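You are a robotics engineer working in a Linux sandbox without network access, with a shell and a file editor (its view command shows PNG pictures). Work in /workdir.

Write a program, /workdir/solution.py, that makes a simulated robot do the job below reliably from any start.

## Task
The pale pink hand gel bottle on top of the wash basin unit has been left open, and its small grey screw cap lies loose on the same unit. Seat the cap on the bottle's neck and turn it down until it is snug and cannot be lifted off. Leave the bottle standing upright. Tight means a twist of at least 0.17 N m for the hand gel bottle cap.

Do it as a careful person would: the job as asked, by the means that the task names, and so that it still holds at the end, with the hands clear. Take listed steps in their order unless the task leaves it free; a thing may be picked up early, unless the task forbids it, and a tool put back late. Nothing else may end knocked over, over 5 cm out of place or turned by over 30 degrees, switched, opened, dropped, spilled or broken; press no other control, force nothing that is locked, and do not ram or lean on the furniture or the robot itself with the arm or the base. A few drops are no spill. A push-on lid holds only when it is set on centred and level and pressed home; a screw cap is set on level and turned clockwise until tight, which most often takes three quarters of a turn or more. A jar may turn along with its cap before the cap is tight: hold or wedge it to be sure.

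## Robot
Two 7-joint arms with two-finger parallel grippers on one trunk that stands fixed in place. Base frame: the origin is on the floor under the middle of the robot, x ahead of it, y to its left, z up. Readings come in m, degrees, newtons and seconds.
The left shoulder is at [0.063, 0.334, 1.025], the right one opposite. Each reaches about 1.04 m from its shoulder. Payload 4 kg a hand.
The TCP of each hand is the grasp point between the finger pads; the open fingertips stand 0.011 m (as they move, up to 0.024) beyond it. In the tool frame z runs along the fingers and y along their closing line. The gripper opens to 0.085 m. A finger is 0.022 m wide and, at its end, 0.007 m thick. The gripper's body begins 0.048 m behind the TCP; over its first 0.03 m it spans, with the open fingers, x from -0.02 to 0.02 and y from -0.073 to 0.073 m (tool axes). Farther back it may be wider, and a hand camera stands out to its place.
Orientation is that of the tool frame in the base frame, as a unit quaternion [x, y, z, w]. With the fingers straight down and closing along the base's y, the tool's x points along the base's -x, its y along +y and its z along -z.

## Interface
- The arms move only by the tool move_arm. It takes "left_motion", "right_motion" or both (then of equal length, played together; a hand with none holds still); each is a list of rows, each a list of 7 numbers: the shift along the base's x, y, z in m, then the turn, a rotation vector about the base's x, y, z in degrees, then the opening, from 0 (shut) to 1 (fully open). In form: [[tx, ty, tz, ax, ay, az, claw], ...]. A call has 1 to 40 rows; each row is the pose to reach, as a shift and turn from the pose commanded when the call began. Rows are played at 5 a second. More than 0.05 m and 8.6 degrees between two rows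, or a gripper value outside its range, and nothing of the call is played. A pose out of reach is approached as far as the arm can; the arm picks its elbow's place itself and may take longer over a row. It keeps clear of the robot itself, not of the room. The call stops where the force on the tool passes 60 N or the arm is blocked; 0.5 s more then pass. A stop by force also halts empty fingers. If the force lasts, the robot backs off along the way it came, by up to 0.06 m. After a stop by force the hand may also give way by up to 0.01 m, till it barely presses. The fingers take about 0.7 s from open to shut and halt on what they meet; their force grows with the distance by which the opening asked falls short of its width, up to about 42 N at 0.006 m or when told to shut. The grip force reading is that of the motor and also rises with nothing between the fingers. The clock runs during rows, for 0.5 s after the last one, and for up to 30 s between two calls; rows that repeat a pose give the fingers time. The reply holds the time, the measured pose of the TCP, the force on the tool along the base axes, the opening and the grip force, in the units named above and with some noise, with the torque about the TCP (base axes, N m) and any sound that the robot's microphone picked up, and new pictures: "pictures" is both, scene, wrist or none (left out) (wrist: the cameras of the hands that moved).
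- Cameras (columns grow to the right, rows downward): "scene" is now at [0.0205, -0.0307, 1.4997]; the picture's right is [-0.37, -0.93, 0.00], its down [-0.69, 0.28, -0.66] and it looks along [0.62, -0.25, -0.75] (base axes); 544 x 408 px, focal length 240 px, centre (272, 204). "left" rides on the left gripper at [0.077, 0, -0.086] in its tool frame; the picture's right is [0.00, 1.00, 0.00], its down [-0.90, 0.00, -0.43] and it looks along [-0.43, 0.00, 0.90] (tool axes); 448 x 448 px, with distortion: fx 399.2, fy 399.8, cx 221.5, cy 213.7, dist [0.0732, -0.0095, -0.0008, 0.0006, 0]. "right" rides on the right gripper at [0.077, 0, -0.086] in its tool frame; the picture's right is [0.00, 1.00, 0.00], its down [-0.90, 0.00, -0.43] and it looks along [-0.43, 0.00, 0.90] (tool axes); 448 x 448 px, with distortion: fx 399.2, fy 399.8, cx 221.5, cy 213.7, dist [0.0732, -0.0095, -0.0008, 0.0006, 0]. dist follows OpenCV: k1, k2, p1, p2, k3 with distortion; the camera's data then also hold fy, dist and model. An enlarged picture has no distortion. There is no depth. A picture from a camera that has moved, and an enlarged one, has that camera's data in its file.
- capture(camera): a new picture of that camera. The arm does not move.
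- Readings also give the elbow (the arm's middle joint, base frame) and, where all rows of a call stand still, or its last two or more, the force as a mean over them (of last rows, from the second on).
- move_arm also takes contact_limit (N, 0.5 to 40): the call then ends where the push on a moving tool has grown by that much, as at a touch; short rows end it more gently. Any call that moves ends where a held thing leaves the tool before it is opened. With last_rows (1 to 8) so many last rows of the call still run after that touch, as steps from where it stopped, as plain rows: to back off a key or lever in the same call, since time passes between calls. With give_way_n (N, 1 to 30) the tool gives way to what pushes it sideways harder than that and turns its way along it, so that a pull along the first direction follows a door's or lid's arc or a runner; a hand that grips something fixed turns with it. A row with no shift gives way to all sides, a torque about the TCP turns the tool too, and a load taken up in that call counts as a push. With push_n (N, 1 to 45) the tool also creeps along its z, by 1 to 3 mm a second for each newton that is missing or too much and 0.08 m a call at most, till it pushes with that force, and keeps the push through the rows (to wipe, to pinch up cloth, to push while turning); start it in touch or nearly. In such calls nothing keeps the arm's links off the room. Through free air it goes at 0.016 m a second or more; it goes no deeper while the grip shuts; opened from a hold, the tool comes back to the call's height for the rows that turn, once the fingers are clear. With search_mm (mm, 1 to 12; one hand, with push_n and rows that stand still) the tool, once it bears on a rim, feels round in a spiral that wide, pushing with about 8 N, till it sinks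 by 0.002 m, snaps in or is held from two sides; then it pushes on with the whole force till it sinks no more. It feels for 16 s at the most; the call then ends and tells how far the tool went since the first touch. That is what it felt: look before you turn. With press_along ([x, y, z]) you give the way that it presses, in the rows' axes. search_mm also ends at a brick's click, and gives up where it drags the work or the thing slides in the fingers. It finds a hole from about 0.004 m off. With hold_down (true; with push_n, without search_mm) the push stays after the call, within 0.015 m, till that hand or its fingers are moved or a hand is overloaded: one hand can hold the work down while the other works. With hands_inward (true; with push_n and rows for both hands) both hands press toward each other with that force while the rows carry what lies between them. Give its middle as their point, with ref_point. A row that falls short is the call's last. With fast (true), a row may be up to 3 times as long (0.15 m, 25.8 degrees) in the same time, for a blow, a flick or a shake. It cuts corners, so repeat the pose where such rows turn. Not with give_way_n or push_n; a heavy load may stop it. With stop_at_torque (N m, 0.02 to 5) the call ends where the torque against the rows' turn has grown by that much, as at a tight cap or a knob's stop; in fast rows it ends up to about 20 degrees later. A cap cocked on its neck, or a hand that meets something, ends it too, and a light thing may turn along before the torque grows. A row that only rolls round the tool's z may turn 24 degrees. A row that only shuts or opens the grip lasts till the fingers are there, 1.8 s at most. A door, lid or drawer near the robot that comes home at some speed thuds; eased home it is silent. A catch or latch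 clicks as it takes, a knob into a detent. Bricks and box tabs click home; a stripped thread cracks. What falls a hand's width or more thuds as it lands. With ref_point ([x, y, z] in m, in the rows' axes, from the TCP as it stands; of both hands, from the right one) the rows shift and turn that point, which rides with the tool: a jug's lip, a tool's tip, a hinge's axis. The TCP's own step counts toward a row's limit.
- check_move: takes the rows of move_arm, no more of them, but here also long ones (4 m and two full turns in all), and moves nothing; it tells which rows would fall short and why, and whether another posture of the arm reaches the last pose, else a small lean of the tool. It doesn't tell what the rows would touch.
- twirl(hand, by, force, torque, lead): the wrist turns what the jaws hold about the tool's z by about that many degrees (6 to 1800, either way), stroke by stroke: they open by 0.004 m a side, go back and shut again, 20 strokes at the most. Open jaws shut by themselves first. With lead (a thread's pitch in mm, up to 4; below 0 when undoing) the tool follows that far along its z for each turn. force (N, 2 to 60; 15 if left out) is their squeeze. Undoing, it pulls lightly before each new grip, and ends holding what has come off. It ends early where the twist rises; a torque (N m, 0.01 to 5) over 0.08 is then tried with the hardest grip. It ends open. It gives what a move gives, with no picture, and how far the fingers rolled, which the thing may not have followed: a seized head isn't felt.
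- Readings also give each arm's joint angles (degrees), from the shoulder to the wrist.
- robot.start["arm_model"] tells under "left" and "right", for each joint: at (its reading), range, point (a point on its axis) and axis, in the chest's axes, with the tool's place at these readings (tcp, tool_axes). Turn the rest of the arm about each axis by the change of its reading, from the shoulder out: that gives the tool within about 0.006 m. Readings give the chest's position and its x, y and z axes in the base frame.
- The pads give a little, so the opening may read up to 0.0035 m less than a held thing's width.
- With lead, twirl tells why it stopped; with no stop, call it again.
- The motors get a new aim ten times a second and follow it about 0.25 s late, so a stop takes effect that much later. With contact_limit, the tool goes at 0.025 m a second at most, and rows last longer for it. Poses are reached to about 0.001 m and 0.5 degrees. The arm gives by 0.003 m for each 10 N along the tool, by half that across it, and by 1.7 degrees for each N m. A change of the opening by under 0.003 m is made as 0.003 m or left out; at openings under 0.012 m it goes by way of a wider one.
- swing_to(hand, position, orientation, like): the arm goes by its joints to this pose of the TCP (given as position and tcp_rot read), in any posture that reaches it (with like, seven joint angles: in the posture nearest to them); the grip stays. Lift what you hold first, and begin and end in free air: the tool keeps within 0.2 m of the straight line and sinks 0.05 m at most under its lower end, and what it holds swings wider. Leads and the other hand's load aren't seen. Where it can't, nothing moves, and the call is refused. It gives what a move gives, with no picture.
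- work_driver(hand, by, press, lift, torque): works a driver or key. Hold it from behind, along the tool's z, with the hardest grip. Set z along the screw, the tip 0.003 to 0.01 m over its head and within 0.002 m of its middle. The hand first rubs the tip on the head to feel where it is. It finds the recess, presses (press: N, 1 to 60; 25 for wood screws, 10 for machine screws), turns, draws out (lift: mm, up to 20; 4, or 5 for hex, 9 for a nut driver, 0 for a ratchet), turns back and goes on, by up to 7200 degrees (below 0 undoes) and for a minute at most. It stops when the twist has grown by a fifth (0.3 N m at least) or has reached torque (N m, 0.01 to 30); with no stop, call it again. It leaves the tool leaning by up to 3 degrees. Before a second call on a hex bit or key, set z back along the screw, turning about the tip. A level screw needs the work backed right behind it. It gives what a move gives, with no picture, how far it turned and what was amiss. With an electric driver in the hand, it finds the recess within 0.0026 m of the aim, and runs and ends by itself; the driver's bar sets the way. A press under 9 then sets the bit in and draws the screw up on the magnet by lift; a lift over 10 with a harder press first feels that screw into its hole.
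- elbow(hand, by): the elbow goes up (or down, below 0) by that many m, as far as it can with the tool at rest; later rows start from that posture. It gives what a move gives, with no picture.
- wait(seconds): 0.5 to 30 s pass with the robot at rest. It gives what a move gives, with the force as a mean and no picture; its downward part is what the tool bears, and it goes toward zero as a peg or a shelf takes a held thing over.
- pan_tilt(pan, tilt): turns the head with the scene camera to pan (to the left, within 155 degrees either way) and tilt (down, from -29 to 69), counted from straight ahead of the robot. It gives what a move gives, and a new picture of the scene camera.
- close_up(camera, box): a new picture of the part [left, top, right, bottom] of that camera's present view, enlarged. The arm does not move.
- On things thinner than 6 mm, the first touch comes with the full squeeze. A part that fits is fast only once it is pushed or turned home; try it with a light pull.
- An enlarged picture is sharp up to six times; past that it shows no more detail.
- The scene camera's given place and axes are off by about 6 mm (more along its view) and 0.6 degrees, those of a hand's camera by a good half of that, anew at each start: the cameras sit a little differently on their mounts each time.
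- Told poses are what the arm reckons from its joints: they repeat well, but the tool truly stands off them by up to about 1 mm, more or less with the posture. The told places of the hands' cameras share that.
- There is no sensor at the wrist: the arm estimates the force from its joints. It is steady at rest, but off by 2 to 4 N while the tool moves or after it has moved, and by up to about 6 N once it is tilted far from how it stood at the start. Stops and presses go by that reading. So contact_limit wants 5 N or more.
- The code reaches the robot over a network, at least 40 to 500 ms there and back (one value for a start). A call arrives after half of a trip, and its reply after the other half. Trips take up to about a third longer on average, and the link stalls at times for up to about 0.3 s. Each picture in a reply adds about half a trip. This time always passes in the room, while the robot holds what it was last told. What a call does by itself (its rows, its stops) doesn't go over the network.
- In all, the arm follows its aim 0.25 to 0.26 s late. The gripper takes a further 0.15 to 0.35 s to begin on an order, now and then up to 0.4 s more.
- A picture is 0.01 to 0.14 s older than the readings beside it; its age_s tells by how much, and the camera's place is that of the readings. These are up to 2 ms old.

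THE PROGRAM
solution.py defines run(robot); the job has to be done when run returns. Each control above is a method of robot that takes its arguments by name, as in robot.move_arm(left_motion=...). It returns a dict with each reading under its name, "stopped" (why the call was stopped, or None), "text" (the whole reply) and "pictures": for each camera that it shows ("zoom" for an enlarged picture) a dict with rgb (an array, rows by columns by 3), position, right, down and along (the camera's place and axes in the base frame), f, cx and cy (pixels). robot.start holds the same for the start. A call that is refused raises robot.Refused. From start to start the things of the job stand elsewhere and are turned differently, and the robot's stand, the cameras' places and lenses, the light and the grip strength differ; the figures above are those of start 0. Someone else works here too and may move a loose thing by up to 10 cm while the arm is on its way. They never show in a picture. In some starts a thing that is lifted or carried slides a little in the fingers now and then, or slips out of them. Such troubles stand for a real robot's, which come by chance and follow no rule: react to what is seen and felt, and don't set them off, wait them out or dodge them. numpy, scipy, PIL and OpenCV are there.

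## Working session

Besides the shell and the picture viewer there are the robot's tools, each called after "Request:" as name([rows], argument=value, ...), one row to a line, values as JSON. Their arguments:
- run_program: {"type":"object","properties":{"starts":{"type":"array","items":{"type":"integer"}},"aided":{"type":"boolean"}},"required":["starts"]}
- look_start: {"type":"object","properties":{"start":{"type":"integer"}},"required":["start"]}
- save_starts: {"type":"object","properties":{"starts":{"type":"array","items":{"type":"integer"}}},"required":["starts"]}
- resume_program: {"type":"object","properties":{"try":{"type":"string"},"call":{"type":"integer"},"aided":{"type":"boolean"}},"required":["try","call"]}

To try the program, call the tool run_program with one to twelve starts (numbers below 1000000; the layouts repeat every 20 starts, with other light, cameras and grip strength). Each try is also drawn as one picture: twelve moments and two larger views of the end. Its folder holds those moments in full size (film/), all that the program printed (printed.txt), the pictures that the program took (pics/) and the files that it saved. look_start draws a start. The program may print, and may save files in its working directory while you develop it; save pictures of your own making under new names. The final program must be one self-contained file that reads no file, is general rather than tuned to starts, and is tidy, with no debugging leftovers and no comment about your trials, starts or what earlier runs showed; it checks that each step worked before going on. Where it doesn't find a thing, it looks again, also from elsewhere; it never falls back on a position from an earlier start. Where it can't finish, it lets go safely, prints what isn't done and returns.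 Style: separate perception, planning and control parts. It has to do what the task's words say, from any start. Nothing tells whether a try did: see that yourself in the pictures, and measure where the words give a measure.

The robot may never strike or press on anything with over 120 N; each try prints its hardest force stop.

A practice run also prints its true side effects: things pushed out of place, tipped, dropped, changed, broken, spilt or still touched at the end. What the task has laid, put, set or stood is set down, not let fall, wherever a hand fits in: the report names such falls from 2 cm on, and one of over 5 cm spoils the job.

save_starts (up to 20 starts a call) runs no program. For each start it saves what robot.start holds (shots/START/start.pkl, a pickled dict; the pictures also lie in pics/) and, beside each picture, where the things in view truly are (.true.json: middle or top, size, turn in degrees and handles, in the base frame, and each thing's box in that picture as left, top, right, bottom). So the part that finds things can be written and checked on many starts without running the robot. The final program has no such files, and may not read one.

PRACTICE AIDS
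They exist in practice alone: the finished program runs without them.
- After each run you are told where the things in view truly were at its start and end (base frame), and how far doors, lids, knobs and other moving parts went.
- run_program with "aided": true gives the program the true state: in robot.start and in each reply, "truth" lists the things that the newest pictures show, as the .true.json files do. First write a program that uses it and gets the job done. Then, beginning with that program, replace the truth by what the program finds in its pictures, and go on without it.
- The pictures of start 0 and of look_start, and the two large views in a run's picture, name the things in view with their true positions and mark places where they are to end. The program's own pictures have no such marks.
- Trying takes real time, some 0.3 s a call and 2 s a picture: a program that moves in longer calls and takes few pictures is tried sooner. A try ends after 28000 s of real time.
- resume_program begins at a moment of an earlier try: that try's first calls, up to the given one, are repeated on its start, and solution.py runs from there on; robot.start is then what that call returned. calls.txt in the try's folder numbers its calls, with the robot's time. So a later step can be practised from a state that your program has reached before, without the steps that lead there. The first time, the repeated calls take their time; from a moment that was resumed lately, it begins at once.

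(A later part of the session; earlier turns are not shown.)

View /workdir/dev/m.png

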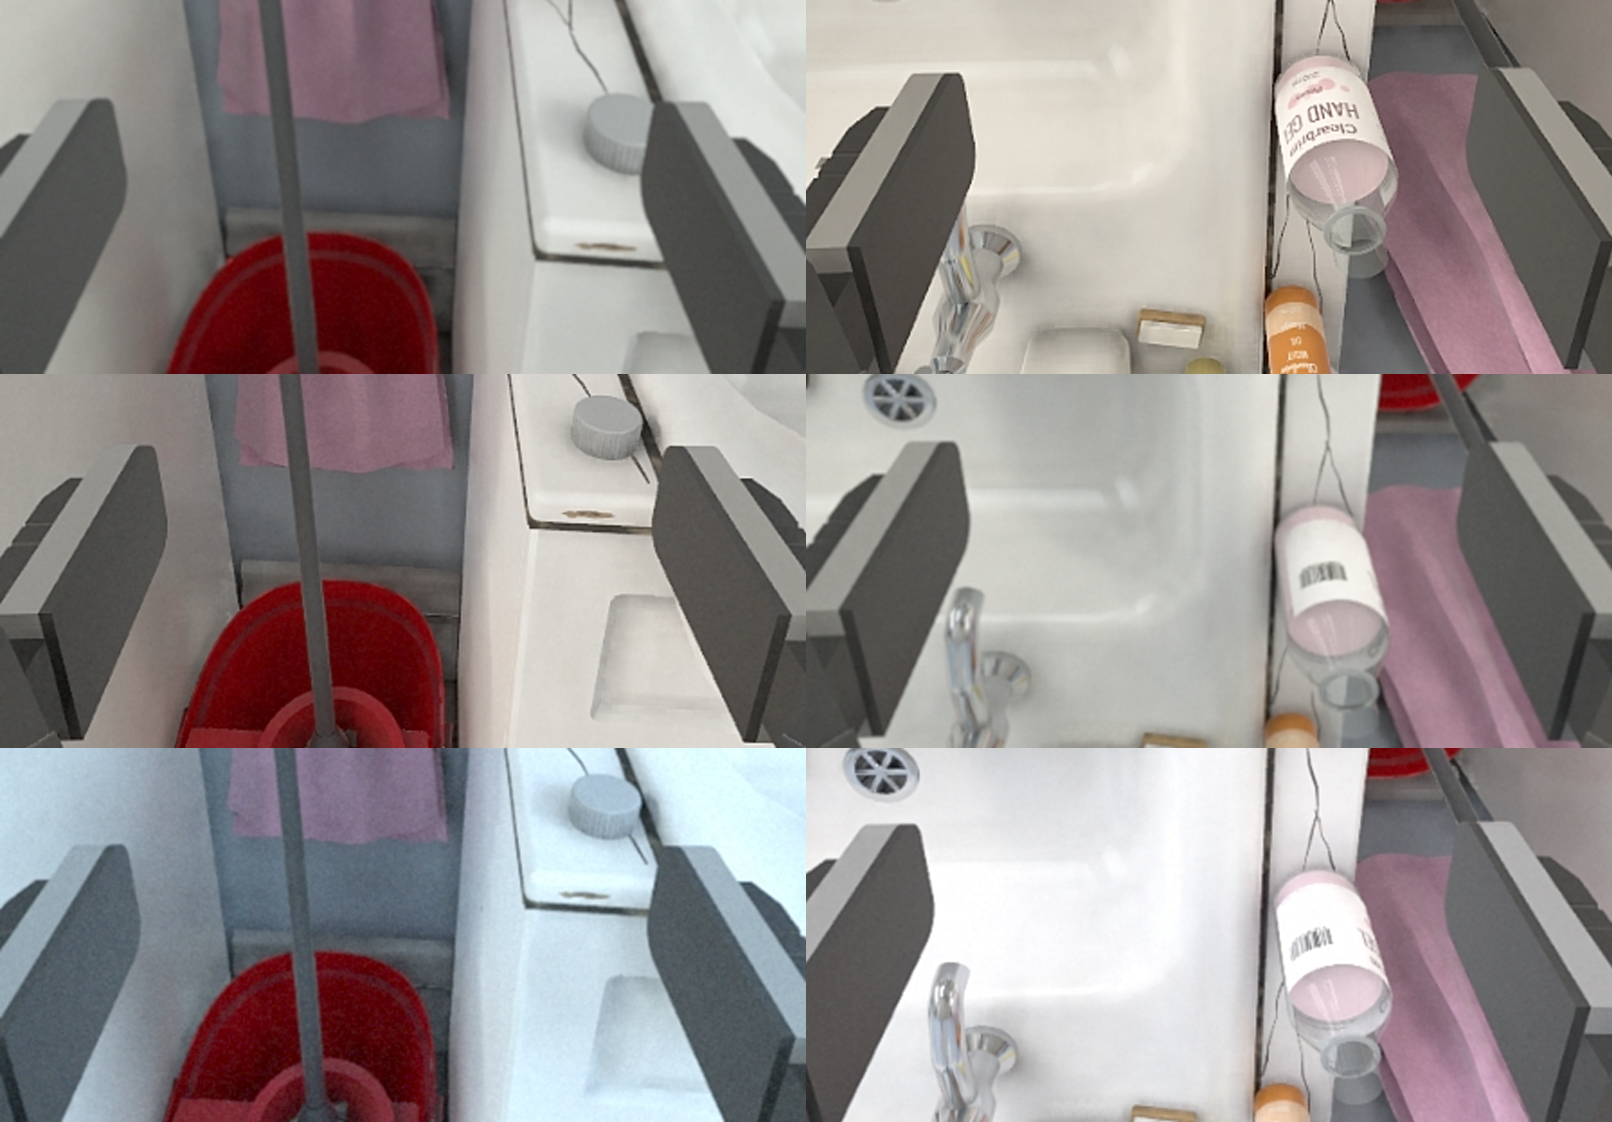

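View /workdir/dev/m2.png

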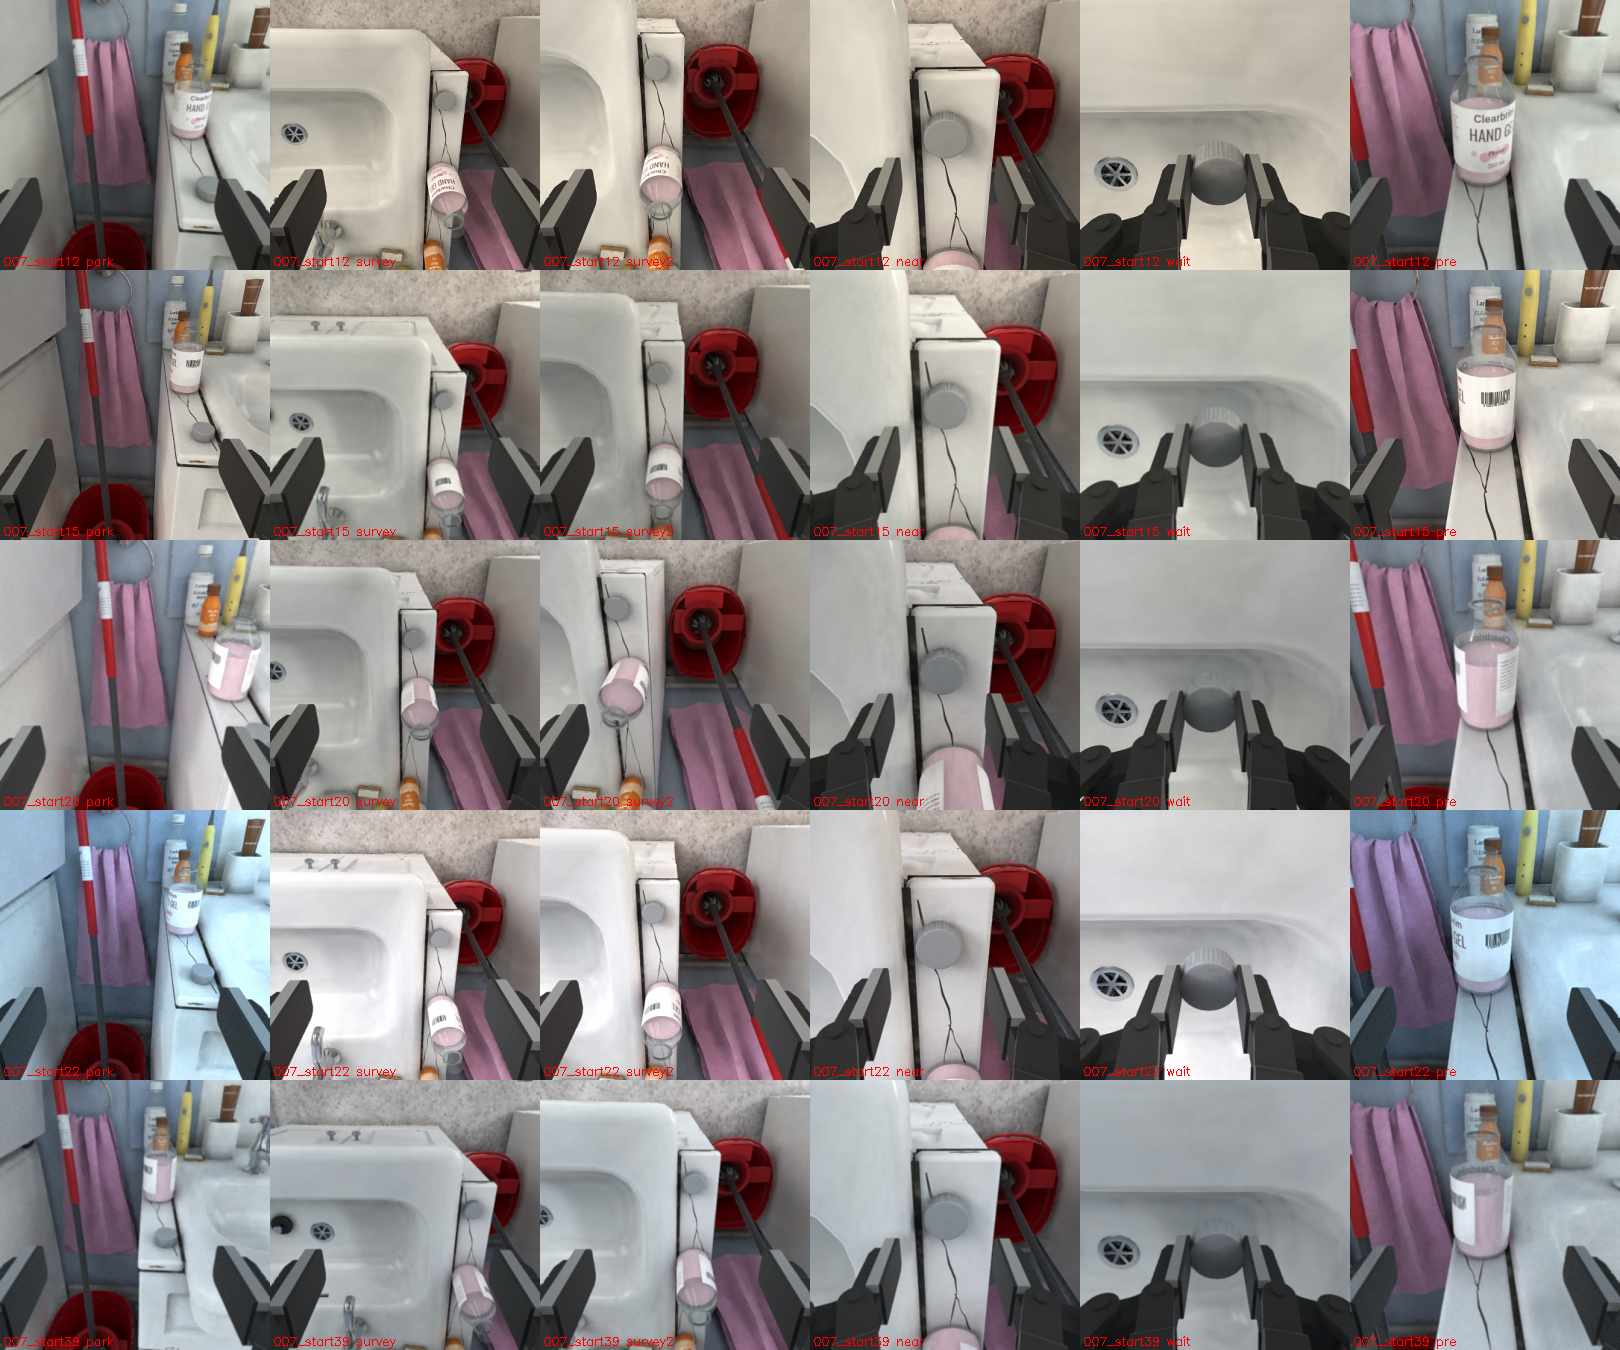

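```bash
cd /workdir; ls; ls dev runs | head -100; cat dev/lib.py; cat dev/e6.py
```

```text
dev
pics
runs
shots
solution.py
start0
dev:
dm.py
e1.py
e2.py
e3.py
e4.py
e5.py
e6.py
kin.py
lib.py
m.png
m2.png
mont.py
ov0.png
ov1.png
ov2.png
ov3.png
sumlog.py
t1.py
t2.py

runs:
002_start0
003_start0
004_start0
005_start0
006_start1
006_start10
006_start11
006_start19
006_start2
006_start3
006_start4
006_start5
006_start6
006_start7
006_start8
006_start9
007_start12
007_start13
007_start14
007_start15
007_start16
007_start17
007_start18
007_start20
007_start21
007_start22
007_start28
007_start39
import numpy as np, cv2, pickle
from scipy.spatial.transform import Rotation as Rot
def frame(z, y):
    z=np.array(z,float); z/=np.linalg.norm(z); y=np.array(y,float); y-=z*(y@z); y/=np.linalg.norm(y)
    return Rot.from_matrix(np.column_stack([np.cross(y,z),y,z]))
class Arm:
    def __init__(s,robot): s.r=robot; s.last=robot.start; s.claw={'left':1.0,'right':1.0}
    def pose(s,h): return np.array(s.last[h+'_position']), Rot.from_quat(s.last[h+'_tcp_rot'])
    def rows(s,h,p,R,claw,step=0.04,ang=7.5):
        p0,R0=s.pose(h); d=np.array(p)-p0; rv=np.degrees(((R if R is not None else R0)*R0.inv()).as_rotvec())
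        n=int(max(1,np.ceil(np.linalg.norm(d)/step),np.ceil(np.linalg.norm(rv)/ang)))
        return [[*map(float,d*k/n),*map(float,rv*k/n),claw] for k in range(1,n+1)]
    def go(s,h,p,R=None,claw=None,step=0.04,ang=7.5,pictures='none',hold=0,**kw):
        if claw is not None: s.claw[h]=claw
        rows=s.rows(h,p,R,s.claw[h],step,ang); rows+= [rows[-1]]*hold
        s.last=s.r.move_arm(**{h+'_motion':rows},pictures=pictures,**kw)
        return s.last
    def do(s,name,**kw):
        s.last=getattr(s.r,name)(**kw); return s.last
def project(pic,P):
    d=np.array(P,float)-pic['position']; z=d@pic['along']; x=d@pic['right']/z; y=d@pic['down']/z
    if 'dist' in pic:
        k1,k2,p1,p2,k3=pic['dist']; r2=x*x+y*y; g=1+k1*r2+k2*r2*r2+k3*r2**3
        x,y=x*g+2*p1*x*y+p2*(r2+2*x*x), y*g+p1*(r2+2*y*y)+2*p2*x*y
    return np.stack([pic['cx']+pic['f']*x, pic['cy']+pic.get('fy',pic['f'])*y],-1)
def truth(reply):
    t=reply['truth']; t=t['things'] if isinstance(t,dict) else t
    return {x['name']:x for x in t}
def side(yaw,pitch):
    y,p=np.radians([yaw,pitch]); return frame([np.cos(y)*np.cos(p),np.sin(y)*np.cos(p),-np.sin(p)],[np.sin(y),-np.cos(y),0])
def down(roll=0):
    return Rot.from_quat([0,1,0,0])*Rot.from_rotvec([0,0,np.radians(roll)])
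STD=('t:','left_','right_','chest','head')
def show(tag,r,h='right'):
    extra=[l for l in r['text'].split('\n') if not l.startswith(STD) and 'joints allow' not in l]
    print(tag,'t',r.get('t'),h[0],r[h+'_position'],'F',r[h+'_contact_force'],'T',r[h+'_ft_torque'],'w',r[h+'_width'],'g',r[h+'_gripper_force'],'j7',r[h+'_joint angles'][6],'stop',r['stopped'],extra)
    if r.get('truth'):
        for t in r['truth']:
            if 'hand gel' in t['name']: print('      ',t['name'],t['centre'],t['yaw'],t['tilt'],t['foot_top_z'])
def zoom(robot,cam,pic,P,w):
    u=project(pic,P); u=np.clip(u,w,447-w); return robot.close_up(camera=cam,box=[int(u[0]-w),int(u[1]-w),int(u[0]+w),int(u[1]+w)])
def run(robot):
    a=Arm(robot); DATA=[]; S={}; LOG=open('log.txt','w')
    def upd(r):
        if r.get('truth'):
            for t in r['truth']:
                if 'hand gel' in t['name']: S['cap' if 'cap' in t['name'] else 'bottle']=t
    def keep(tag,r):
        upd(r)
        for cam,p in r['pictures'].items():
            DATA.append(dict(tag=tag,cam=cam,pic=p,truth=dict(S),state={k:v for k,v in a.last.items() if k.startswith(('left_','right_'))}))
    def log(tag,r,h='right'):
        keep(tag,r); c=S['cap']; b=S['bottle']
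        ex=[l for l in r['text'].split('\n') if not l.startswith(STD) and 'joints allow' not in l and not l.startswith('stopped')]
        rel=np.round((np.array(c['centre'])-r['right_position'])*1000,1)
        print(f"{tag:8s} t{r['t']:5.1f} {h[0]}{r[h+'_position']} F{r[h+'_contact_force']} Tz{r['right_ft_torque'][2]},{r['left_ft_torque'][2]} w{r[h+'_width']} g{r[h+'_gripper_force']} | cap {c['centre']} y{c['yaw']} t{c['tilt']} rel{rel.tolist() if abs(rel).max()<50 else ''} | b {b['centre']} y{b['yaw']} t{b['tilt']} |",(r['stopped'] or '')[:90],ex or '',file=LOG)
    C=lambda:np.array(S['cap']['centre']); B=lambda:np.array(S['bottle']['centre'])
    def rel(h,d,claw,n=1,**kw):
        a.claw[h]=claw; kw.setdefault('pictures','none')
        return a.do('move_arm',**{h+'_motion':[[*(np.array(d,float)*k/n).tolist(),claw] for k in range(1,n+1)]},**kw)
    try:
        log('start',robot.start)
        r=a.go('right',[0.40,-0.30,1.18],down(),pictures='wrist'); log('aside',r)
        r=a.do('swing_to',hand='left',position=[0.36,0.10,1.18],orientation=down().as_quat().tolist(),like=[36,9,0,72,0,99,143]); log('ready',r,'left')
        r=a.do('swing_to',hand='left',position=[0.50,0.0,1.10],orientation=side(-22,15).as_quat().tolist(),like=[55,13,9,132,-30,-42,16]); log('swing',r,'left')
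        r=a.go('left',[0.37,0.08,0.96],side(4,4),pictures='both'); log('park',r,'left')
        r=a.go('right',[0.47,-0.07,1.12],down(),pictures='wrist'); log('survey',r)
        r=a.go('right',[0.53,0.02,1.08],down(),pictures='wrist'); log('survey2',r)
        for attempt in range(3):
            c=C(); r=a.go('right',[c[0],c[1],1.0],down(),0.6,pictures='wrist'); log('above',r)
            c=C(); r=a.go('right',[c[0],c[1],c[2]+0.065],down(),pictures='wrist'); log('near',r)
            if np.linalg.norm(C()-c)>0.003: 
                a.go('right',[c[0],c[1],1.0],down()); continue
            r=a.go('right',[c[0],c[1],c[2]+0.035],down(),0.045/0.085); 
            r=a.go('right',[c[0],c[1],c[2]+0.005],down(),step=0.003,contact_limit=6); log('touch',r)
            r=rel('right',[0,0,0.002,0,0,0],0.045/0.085)
            r=rel('right',[0]*6,0.0,2,pictures='wrist'); log('grip',r)
            for z in (0.87,0.89):
                r=a.go('right',[c[0],c[1],z],down(),step=0.02); log('lift',r)
            r=a.go('right',[c[0],c[1]-0.18,0.90],down(),step=0.02,pictures='wrist'); log('wait',r)
            if r['right_width']>0.02: break
            a.go('right',[c[0],c[1]-0.1,1.0],down(),1.0,pictures='wrist'); log('lost',a.last)
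            if S['cap']['tilt']>10: return
        R=side(0,4)
        for k in range(3):
            b=B(); r=a.go('left',[b[0]-0.13,b[1],0.91],R,pictures='wrist'); log('pre',r,'left')
            b=B(); r=a.go('left',[b[0]-0.055,b[1],0.90],R,pictures='wrist'); log('pre2',r,'left')
            if np.linalg.norm(B()-b)<0.003: break
        b=B(); r=a.go('left',[b[0],b[1],0.90],R,step=0.015,pictures='wrist'); log('around',r,'left')
        r=rel('left',[0]*6,0.046/0.085,2,pictures='wrist'); log('hold',r,'left')
        dz=0.284; xw=min(b[0],0.06+np.sqrt(0.705**2-dz**2-(b[1]+0.33)**2))
        if xw<b[0]-0.003:
            r=rel('left',[0,0,0.003,0,0,0],a.claw['left']); log('raise',r,'left')
            r=rel('left',[xw-b[0],0,0,0,0,0],a.claw['left'],n=int((b[0]-xw)/0.015)+1); log('slide',r,'left')
            r=rel('left',[0,0,-0.0035,0,0,0],a.claw['left'],2); log('set',r,'left')
        if r['right_width']<0.02: return
        off=C()-r['right_position']; w=B()
        r=a.go('right',[xw-0.03,w[1]-0.15,1.0],down(),step=0.02); log('up',r)
        r=a.go('right',np.r_[w[:2]+np.random.default_rng(int(r['t']*10)).uniform(-0.003,0.003,2),0.976]-off,down(),step=0.02,pictures='wrist'); log('high',r)
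        keep('high',robot.capture(camera='left'))
        if r['right_width']<0.02: return
        off=C()-r['right_position']
        r=a.go('right',np.r_[w[:2],0.972]-off,down(),step=0.01,pictures='wrist'); log('hover',r)
        keep('hover',robot.capture(camera='left'))
        r=rel('right',[0,0,-0.018,0,0,0],0,9,contact_limit=6); log('down',r)
        keep('down',robot.capture(camera='left'))
        if S['cap']['centre'][2]>0.963:
            r=rel('right',[0]*6,0,5,push_n=8,search_mm=4); log('search',r)
            keep('seated',robot.capture(camera='left'))
        r=a.do('twirl',hand='right',by=720,lead=3.7,force=20,torque=0.25); log('twirl',r)
        keep('tight',robot.capture(camera='left'))
        r=rel('right',[0]*6,0,3); log('regrip',r); t0=r['right_ft_torque'][2]
        for k in range(8):
            r=a.do('move_arm',right_motion=[[0,0,0,0,0,-1.5,0]]*3,pictures='none'); log('nip',r)
            if r['right_ft_torque'][2]-t0>0.4: break
        r=a.do('move_arm',right_motion=[[0,0,0,0,0,2.0,0]]*3,pictures='none'); log('ease',r)
        r=a.do('move_arm',right_motion=[[0,0,0.003,0,0,0,0]]*3,pictures='none'); log('pull',r)
        r=a.do('move_arm',right_motion=[[0,0,-0.003,0,0,0,0]]*3,pictures='none'); log('unpull',r)
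        r=rel('right',[0]*6,0.6,1)
        r=rel('right',[0,0,0.015,0,0,0],0.6,2); log('up',r)
        r=rel('right',[-0.03,-0.17,0.02,0,0,0],0.6,6); log('away',r)
        keep('free',robot.capture(camera='left'))
        if xw<b[0]-0.003:
            r=rel('left',[0,0,0.003,0,0,0],a.claw['left']); log('raise',r,'left')
            r=rel('left',[b[0]-xw,0,0,0,0,0],a.claw['left'],n=int((b[0]-xw)/0.015)+1); log('slide',r,'left')
            r=rel('left',[0,0,-0.003,0,0,0],a.claw['left'],2); log('set',r,'left')
        r=rel('left',[0]*6,1.0,1)
        r=a.go('left',[b[0]-0.12,b[1],0.91],R,1.0,step=0.02,pictures='wrist'); log('end',r,'left')
    finally:
        LOG.close(); pickle.dump(DATA,open('data.pkl','wb'))
```

```bash
cd /workdir; cat dev/dm.py dev/mont.py dev/kin.py dev/sumlog.py; ls runs/007_start12; cat runs/007_start12/log.txt | head -80
```

```text
import sys,pickle,cv2,numpy as np
# dm.py out cols H tag:cam,tag:cam dirs...
out,cols,H=sys.argv[1],int(sys.argv[2]),int(sys.argv[3]); want=[w.split(':') for w in sys.argv[4].split(',')]; ims=[]
for d in sys.argv[5:]:
    D=pickle.load(open(d+'/data.pkl','rb'))
    for tag,cam in want:
        for e in [e for e in D if e['tag']==tag and e['cam']==cam][-1:]:
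            im=e['pic']['rgb'][:,:,::-1]; im=cv2.resize(im,(im.shape[1]*H//im.shape[0],H),interpolation=cv2.INTER_AREA)
            cv2.putText(im,d.split('/')[-1]+' '+tag,(3,H-5),0,0.4,(0,0,255),1); ims.append(im)
W=max(i.shape[1] for i in ims); ims=[np.pad(i,((0,0),(0,W-i.shape[1]),(0,0))) for i in ims]
while len(ims)%cols: ims.append(np.zeros_like(ims[0]))
cv2.imwrite(out,np.vstack([np.hstack(ims[i:i+cols]) for i in range(0,len(ims),cols)]))
import sys,cv2,numpy as np
# usage: mont.py out cols height files...
out=sys.argv[1]; cols=int(sys.argv[2]); H=int(sys.argv[3]); ims=[]
for f in sys.argv[4:]:
    im=cv2.imread(f); im=cv2.resize(im,(int(im.shape[1]*H/im.shape[0]),H),interpolation=cv2.INTER_CUBIC if H>im.shape[0] else cv2.INTER_AREA)
    p=f.split('/'); lab=(p[-3] if len(p)>2 else '')+' '+p[-1][:-4]
    cv2.putText(im,lab,(3,12),0,0.4,(0,0,255),1); ims.append(im)
W=max(i.shape[1] for i in ims)
ims=[np.pad(i,((0,0),(0,W-i.shape[1]),(0,0))) for i in ims]
while len(ims)%cols: ims.append(np.zeros_like(ims[0]))
cv2.imwrite(out,np.vstack([np.hstack(ims[i:i+cols]) for i in range(0,len(ims),cols)]))
import numpy as np, pickle
from scipy.spatial.transform import Rotation as Rot
from scipy.optimize import least_squares
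CH=np.array([0,0,1.0248])
def fk(m,q):
    R=np.eye(3); t=np.zeros(3); pts=[]
    for a,p,ax,qq in zip(m['at'],m['point'],m['axis'],q):
        p=np.array(p); pts.append(R@p+t+CH)
        r=Rot.from_rotvec(np.array(ax)/np.linalg.norm(ax)*np.radians(qq-a)).as_matrix()
        t=t+R@(p-r@p); R=R@r
    return R@np.array(m['tcp'])+t+CH, R@np.array(m['tool_axes']).T, np.array(pts)
def ik(m,p,R,q0,w=1e-5):
    lo,hi=np.array(m['range']).T
    def f(q):
        P,RR,_=fk(m,q); return np.r_[P-p,0.3*Rot.from_matrix(RR@R.T).as_rotvec(),w*(q-q0)]
    s=least_squares(f,np.clip(q0,lo+1,hi-1),bounds=(lo,hi)); return s.x,np.linalg.norm(s.fun[:6])
import sys,re,glob
for d in sys.argv[1:]:
    out=[]; prev=None; prel=None
    for l in open(d+'/log.txt'):
        m=re.search(r'^(\w+) +t *([\d.]+).*F(\[.*?\]) Tz(\S+),(\S+) w(\S+) g(\S+) .*cap (\[.*?\]) y(\S+) t(\S+) rel(\[.*?\])? *\| b (\[.*?\]) y(\S+) t(\S+) \|(.*)',l)
        if not m: continue
        tag,t,F,tr,tl_,w,g,c,y,tl,rel,b,by,bt,ex=m.groups()
        if tag in('aside','park','survey2','above','near') and prev and (c,b)!=prev: out.append(f'MOVED {tag}:{c}{b}')
        if tag in('pre','pre2','around') and b!=prev[1]: out.append(f'BMOVED {tag}:{b}')
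        prev=(c,b)
        if rel and tag not in('near','touch','above'):
            r=eval(rel)
            if prel and max(abs(a-b) for a,b in zip(r,prel))>1.6 and tag not in('up','away'): out.append(f'slide@{tag}{[round(a-b) for a,b in zip(r,prel)]}')
            prel=r
        if tag=='hold': out.append(f'hold w{w} g{g}')
        if tag in('down','search'): out.append(f'{tag} z{eval(c)[2]} t{tl}')
        if tag in('twirl','regrip','nip','ease'): out.append(f'{tag[0]}({y[:-2]},{tr},{tl_})')
        if tag in('pull','unpull'): out.append(f'{tag}{eval(F)[2]}')
        if 'heard' in ex or 'reach,' in ex or 'left the tool' in ex or tag=='lost' or int(bt)>1: out.append(tag+'!'+bt+ex[:80])
    print(d[5:],' '.join(out))
calls.txt
data.pkl
film
film.png
log.txt
pics
printed.txt
solution.py
start    t  0.0 r[0.3464, -0.1461, 1.1778] F[0.0, 0.0, 0.0] Tz0.0,0.0 w0.0851 g0.1 | cap [0.52, -0.005, 0.836] y180.0 t0 rel | b [0.671, 0.001, 0.894] y-62.0 t0 |  
aside    t  1.9 r[0.4004, -0.2999, 1.1808] F[-0.1, 1.7, -0.1] Tz0.03,-0.03 w0.0851 g0.1 | cap [0.52, -0.005, 0.836] y180.0 t0 rel | b [0.671, 0.001, 0.894] y-62.0 t0 |  
ready    t  4.2 l[0.3599, 0.0998, 1.1803] F[0.1, 0.2, -0.2] Tz0.09,0.07 w0.0851 g0.0 | cap [0.52, -0.005, 0.836] y180.0 t0 rel | b [0.671, 0.001, 0.894] y-62.0 t0 |  
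swing    t 12.3 l[0.4998, -0.0002, 1.1] F[0.9, 2.1, -0.9] Tz0.11,-0.29 w0.0851 g0.1 | cap [0.52, -0.005, 0.836] y180.0 t0 rel | b [0.671, 0.001, 0.894] y-62.0 t0 |  
park     t 14.2 l[0.3697, 0.0801, 0.9604] F[1.7, 1.2, 0.4] Tz0.15,-0.11 w0.0851 g0.0 | cap [0.52, -0.005, 0.836] y180.0 t0 rel | b [0.671, 0.001, 0.894] y-62.0 t0 |  
survey   t 17.2 r[0.4699, -0.0703, 1.1195] F[-0.2, 0.5, 0.8] Tz-0.01,-0.09 w0.0851 g0.1 | cap [0.52, -0.005, 0.836] y180.0 t0 rel | b [0.671, 0.001, 0.894] y-62.0 t0 |  
survey2  t 18.6 r[0.53, 0.0192, 1.0802] F[-0.4, -0.9, 0.0] Tz0.04,-0.15 w0.0851 g0.0 | cap [0.52, -0.005, 0.836] y180.0 t0 rel | b [0.671, 0.001, 0.894] y-62.0 t0 |  
above    t 20.8 r[0.5206, -0.0032, 0.9992] F[0.4, -0.4, 0.5] Tz0.06,-0.13 w0.0511 g0.0 | cap [0.52, -0.005, 0.836] y180.0 t0 rel | b [0.671, 0.001, 0.894] y-62.0 t0 |  
near     t 22.1 r[0.5197, -0.0049, 0.9009] F[-1.8, 0.2, 0.6] Tz0.23,-0.11 w0.0511 g0.0 | cap [0.52, -0.005, 0.836] y180.0 t0 rel | b [0.671, 0.001, 0.894] y-62.0 t0 |  
touch    t 25.7 r[0.5195, -0.005, 0.8578] F[0.5, 0.2, 1.8] Tz0.2,-0.11 w0.0452 g0.7 | cap [0.52, -0.005, 0.836] y180.0 t0 rel[0.5, 0.0, -21.8] | b [0.671, 0.001, 0.894] y-62.0 t0 | stopped in row 8 (right hand): the force on the tool changed by as much as was asked; the  
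grip     t 28.2 r[0.5199, -0.0049, 0.8601] F[0.1, 0.9, 0.3] Tz0.04,-0.09 w0.0304 g44.2 | cap [0.52, -0.005, 0.836] y-180.0 t0 rel[0.1, -0.1, -24.1] | b [0.671, 0.001, 0.894] y-62.0 t0 |  
lift     t 29.2 r[0.5196, -0.005, 0.87] F[0.3, 0.6, -1.7] Tz-0.1,-0.09 w0.0304 g44.1 | cap [0.519, -0.005, 0.846] y180.0 t1 rel[-0.6, 0.0, -24.0] | b [0.671, 0.001, 0.894] y-62.0 t0 |  
lift     t 30.3 r[0.5204, -0.0051, 0.8904] F[1.0, 1.1, -0.9] Tz-0.11,-0.1 w0.0304 g44.1 | cap [0.52, -0.005, 0.866] y-180.0 t0 rel[-0.4, 0.1, -24.4] | b [0.671, 0.001, 0.894] y-62.0 t0 |  
wait     t 33.0 r[0.52, -0.1849, 0.8999] F[0.3, 2.0, -0.5] Tz0.11,-0.07 w0.0304 g43.2 | cap [0.52, -0.185, 0.882] y180.0 t0 rel[0.0, -0.1, -17.9] | b [0.671, 0.001, 0.894] y-62.0 t0 |  
pre      t 34.8 l[0.5419, 0.0014, 0.9104] F[0.9, 1.3, 0.0] Tz0.13,-0.2 w0.0851 g0.1 | cap [0.52, -0.185, 0.881] y180.0 t0 rel[-0.2, 0.0, -18.5] | b [0.671, 0.001, 0.894] y-62.0 t0 |  
pre2     t 35.9 l[0.6145, 0.0004, 0.8988] F[2.6, 0.5, 0.1] Tz0.13,-0.02 w0.0851 g0.0 | cap [0.52, -0.185, 0.882] y180.0 t0 rel[-0.2, -0.1, -17.7] | b [0.671, 0.001, 0.894] y-62.0 t0 |  
around   t 37.5 l[0.6719, 0.0011, 0.9006] F[2.1, 1.3, 0.6] Tz0.14,-0.2 w0.0851 g0.1 | cap [0.52, -0.185, 0.882] y180.0 t0 rel[-0.3, -0.1, -17.7] | b [0.671, 0.001, 0.894] y-62.0 t0 |  
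hold     t 39.8 l[0.6715, 0.0007, 0.9011] F[1.6, 1.3, 1.0] Tz0.14,-0.23 w0.0543 g34.0 | cap [0.52, -0.185, 0.882] y180.0 t0 rel[-0.2, -0.1, -17.6] | b [0.671, 0.001, 0.895] y-62.0 t0 |  
raise    t 40.7 l[0.6718, 0.0009, 0.9024] F[1.5, 1.7, -1.4] Tz0.14,-0.34 w0.0543 g34.2 | cap [0.52, -0.185, 0.881] y180.0 t0 rel[-0.2, -0.1, -18.5] | b [0.671, 0.001, 0.896] y-62.0 t0 |  
slide    t 42.2 l[0.6145, 0.0015, 0.9037] F[2.3, 0.1, -2.4] Tz0.11,-0.15 w0.0543 g34.1 | cap [0.52, -0.185, 0.881] y180.0 t0 rel[-0.2, -0.1, -18.4] | b [0.614, 0.001, 0.897] y-62.0 t0 |  
set      t 43.2 l[0.6149, 0.0012, 0.9012] F[2.4, 0.4, -1.1] Tz0.11,-0.12 w0.0543 g34.3 | cap [0.52, -0.185, 0.882] y180.0 t0 rel[-0.2, -0.1, -17.6] | b [0.615, 0.001, 0.895] y-62.0 t0 |  
up       t 45.3 r[0.584, -0.1486, 0.9994] F[0.2, -1.4, -0.3] Tz0.01,-0.09 w0.0304 g43.6 | cap [0.584, -0.148, 0.981] y-180.0 t0 rel[0.0, 0.6, -18.4] | b [0.615, 0.001, 0.895] y-62.0 t0 |  
high     t 47.6 r[0.6137, 0.0002, 0.9937] F[0.5, -0.1, 0.5] Tz0.01,-0.11 w0.0304 g43.4 | cap [0.613, 0.0, 0.979] y180.0 t0 rel[-0.7, -0.2, -14.7] | b [0.614, 0.001, 0.895] y-62.0 t0 |  
hover    t 48.8 r[0.6149, 0.0, 0.9872] F[0.0, 1.1, 0.4] Tz0.08,-0.08 w0.0304 g43.8 | cap [0.614, 0.0, 0.972] y-180.0 t0 rel[-0.9, 0.0, -15.2] | b [0.614, 0.001, 0.895] y-62.0 t0 |  
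down     t 50.8 r[0.6152, 0.0, 0.9837] F[-0.4, 1.5, 0.5] Tz0.1,-0.1 w0.0304 g43.7 | cap [0.615, 0.0, 0.969] y-180.0 t0 rel[-0.2, 0.0, -14.7] | b [0.614, 0.001, 0.895] y-62.0 t0 | stopped in row 5 (right hand): the force on the tool changed by as much as was asked; the  
search   t 55.1 r[0.6154, 0.001, 0.9744] F[-0.7, 0.9, 0.7] Tz0.1,-0.24 w0.0304 g43.9 | cap [0.615, 0.001, 0.96] y-180.0 t0 rel[-0.4, 0.0, -14.4] | b [0.615, 0.001, 0.895] y-62.0 t0 | stopped in row 5 (right hand): it sank and bears again, or is held from two sides; the com ['the right tool went since the first touch: [0.0002, 0.0009, -0.0094]']
twirl    t 74.5 r[0.6154, 0.0008, 0.9712] F[-0.6, -0.5, 0.3] Tz0.0,-0.1 w0.0452 g0.0 | cap [0.615, 0.001, 0.957] y-88.0 t0 rel[-0.4, 0.2, -14.2] | b [0.615, 0.001, 0.895] y-62.0 t0 | the twist at the wrist rose to the torque asked for ['fingers rolled: 247.0', 'strokes: 3']
regrip   t 76.4 r[0.6154, 0.0008, 0.9713] F[-0.6, -0.5, 0.6] Tz-0.01,-0.13 w0.0304 g44.3 | cap [0.615, 0.001, 0.957] y-88.0 t0 rel[-0.4, 0.2, -14.3] | b [0.615, 0.001, 0.895] y-62.0 t0 |  
nip      t 77.7 r[0.6154, 0.0008, 0.9713] F[-0.2, -0.8, 0.6] Tz0.31,-0.3 w0.0304 g43.2 | cap [0.615, 0.001, 0.957] y-89.0 t0 rel[-0.4, 0.2, -14.3] | b [0.615, 0.001, 0.895] y-63.0 t0 |  
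nip      t 78.9 r[0.6154, 0.0007, 0.9712] F[-0.3, -0.3, -0.2] Tz0.33,-0.3 w0.0304 g43.8 | cap [0.615, 0.001, 0.957] y-90.0 t0 rel[-0.4, 0.3, -14.2] | b [0.615, 0.001, 0.895] y-63.0 t0 |  
nip      t 80.2 r[0.6154, 0.0007, 0.9712] F[0.2, 1.0, -0.9] Tz0.54,-0.47 w0.0304 g43.8 | cap [0.615, 0.001, 0.957] y-91.0 t0 rel[-0.4, 0.3, -14.2] | b [0.615, 0.001, 0.895] y-63.0 t0 |  
ease     t 81.5 r[0.6154, 0.0006, 0.9712] F[0.2, 1.4, -1.0] Tz0.06,-0.08 w0.0304 g44.2 | cap [0.615, 0.001, 0.957] y-90.0 t0 rel[-0.4, 0.4, -14.2] | b [0.615, 0.001, 0.895] y-62.0 t0 |  
pull     t 82.7 r[0.6157, 0.0009, 0.9725] F[1.3, 1.8, -5.6] Tz0.07,-0.11 w0.0304 g43.6 | cap [0.615, 0.001, 0.958] y-90.0 t0 rel[-0.7, 0.1, -14.5] | b [0.615, 0.001, 0.896] y-62.0 t0 |  
unpull   t 84.0 r[0.6156, 0.001, 0.9713] F[0.7, 1.5, 0.1] Tz0.12,-0.08 w0.0304 g43.9 | cap [0.615, 0.001, 0.957] y-90.0 t0 rel[-0.6, 0.0, -14.3] | b [0.615, 0.001, 0.895] y-62.0 t0 |  
up       t 86.3 r[0.6154, 0.0009, 0.9859] F[0.2, -0.6, -0.9] Tz-0.04,0.0 w0.0511 g0.1 | cap [0.615, 0.001, 0.957] y-90.0 t0 rel[-0.4, 0.1, -28.9] | b [0.615, 0.001, 0.895] y-62.0 t0 |  
away     t 88.3 r[0.5856, -0.169, 1.0062] F[-0.6, 0.2, 0.2] Tz0.02,0.0 w0.0511 g0.0 | cap [0.615, 0.001, 0.957] y-90.0 t0 rel | b [0.615, 0.001, 0.895] y-62.0 t0 |  
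raise    t 89.4 l[0.615, 0.0013, 0.904] F[0.9, 0.2, -3.4] Tz-0.01,-0.12 w0.0543 g34.5 | cap [0.615, 0.001, 0.959] y-90.0 t0 rel | b [0.615, 0.001, 0.897] y-62.0 t0 |  
slide    t 90.8 l[0.673, 0.0016, 0.9042] F[0.9, 1.4, -2.4] Tz-0.01,-0.26 w0.0543 g33.9 | cap [0.673, 0.002, 0.96] y-90.0 t0 rel | b [0.673, 0.002, 0.898] y-62.0 t0 |  
set      t 91.9 l[0.6729, 0.0016, 0.9012] F[1.6, 2.2, -2.2] Tz-0.01,-0.21 w0.0543 g34.3 | cap [0.673, 0.002, 0.957] y-90.0 t0 rel | b [0.672, 0.002, 0.895] y-62.0 t0 |  
end      t 95.4 l[0.5511, 0.0012, 0.9106] F[2.1, -0.2, -0.6] Tz0.01,-0.09 w0.0851 g0.1 | cap [0.672, 0.002, 0.957] y-90.0 t0 rel | b [0.672, 0.002, 0.895] y-62.0 t0 |  
```

```bash
cd /workdir; python dev/dm.py dev/m.png 5 380 survey:right,survey2:right,above:right,near:right,wait:right,park:left,pre:left,pre2:left,hover:left,tight:left runs/007_start12 runs/007_start15
```

```text
(no output)
```

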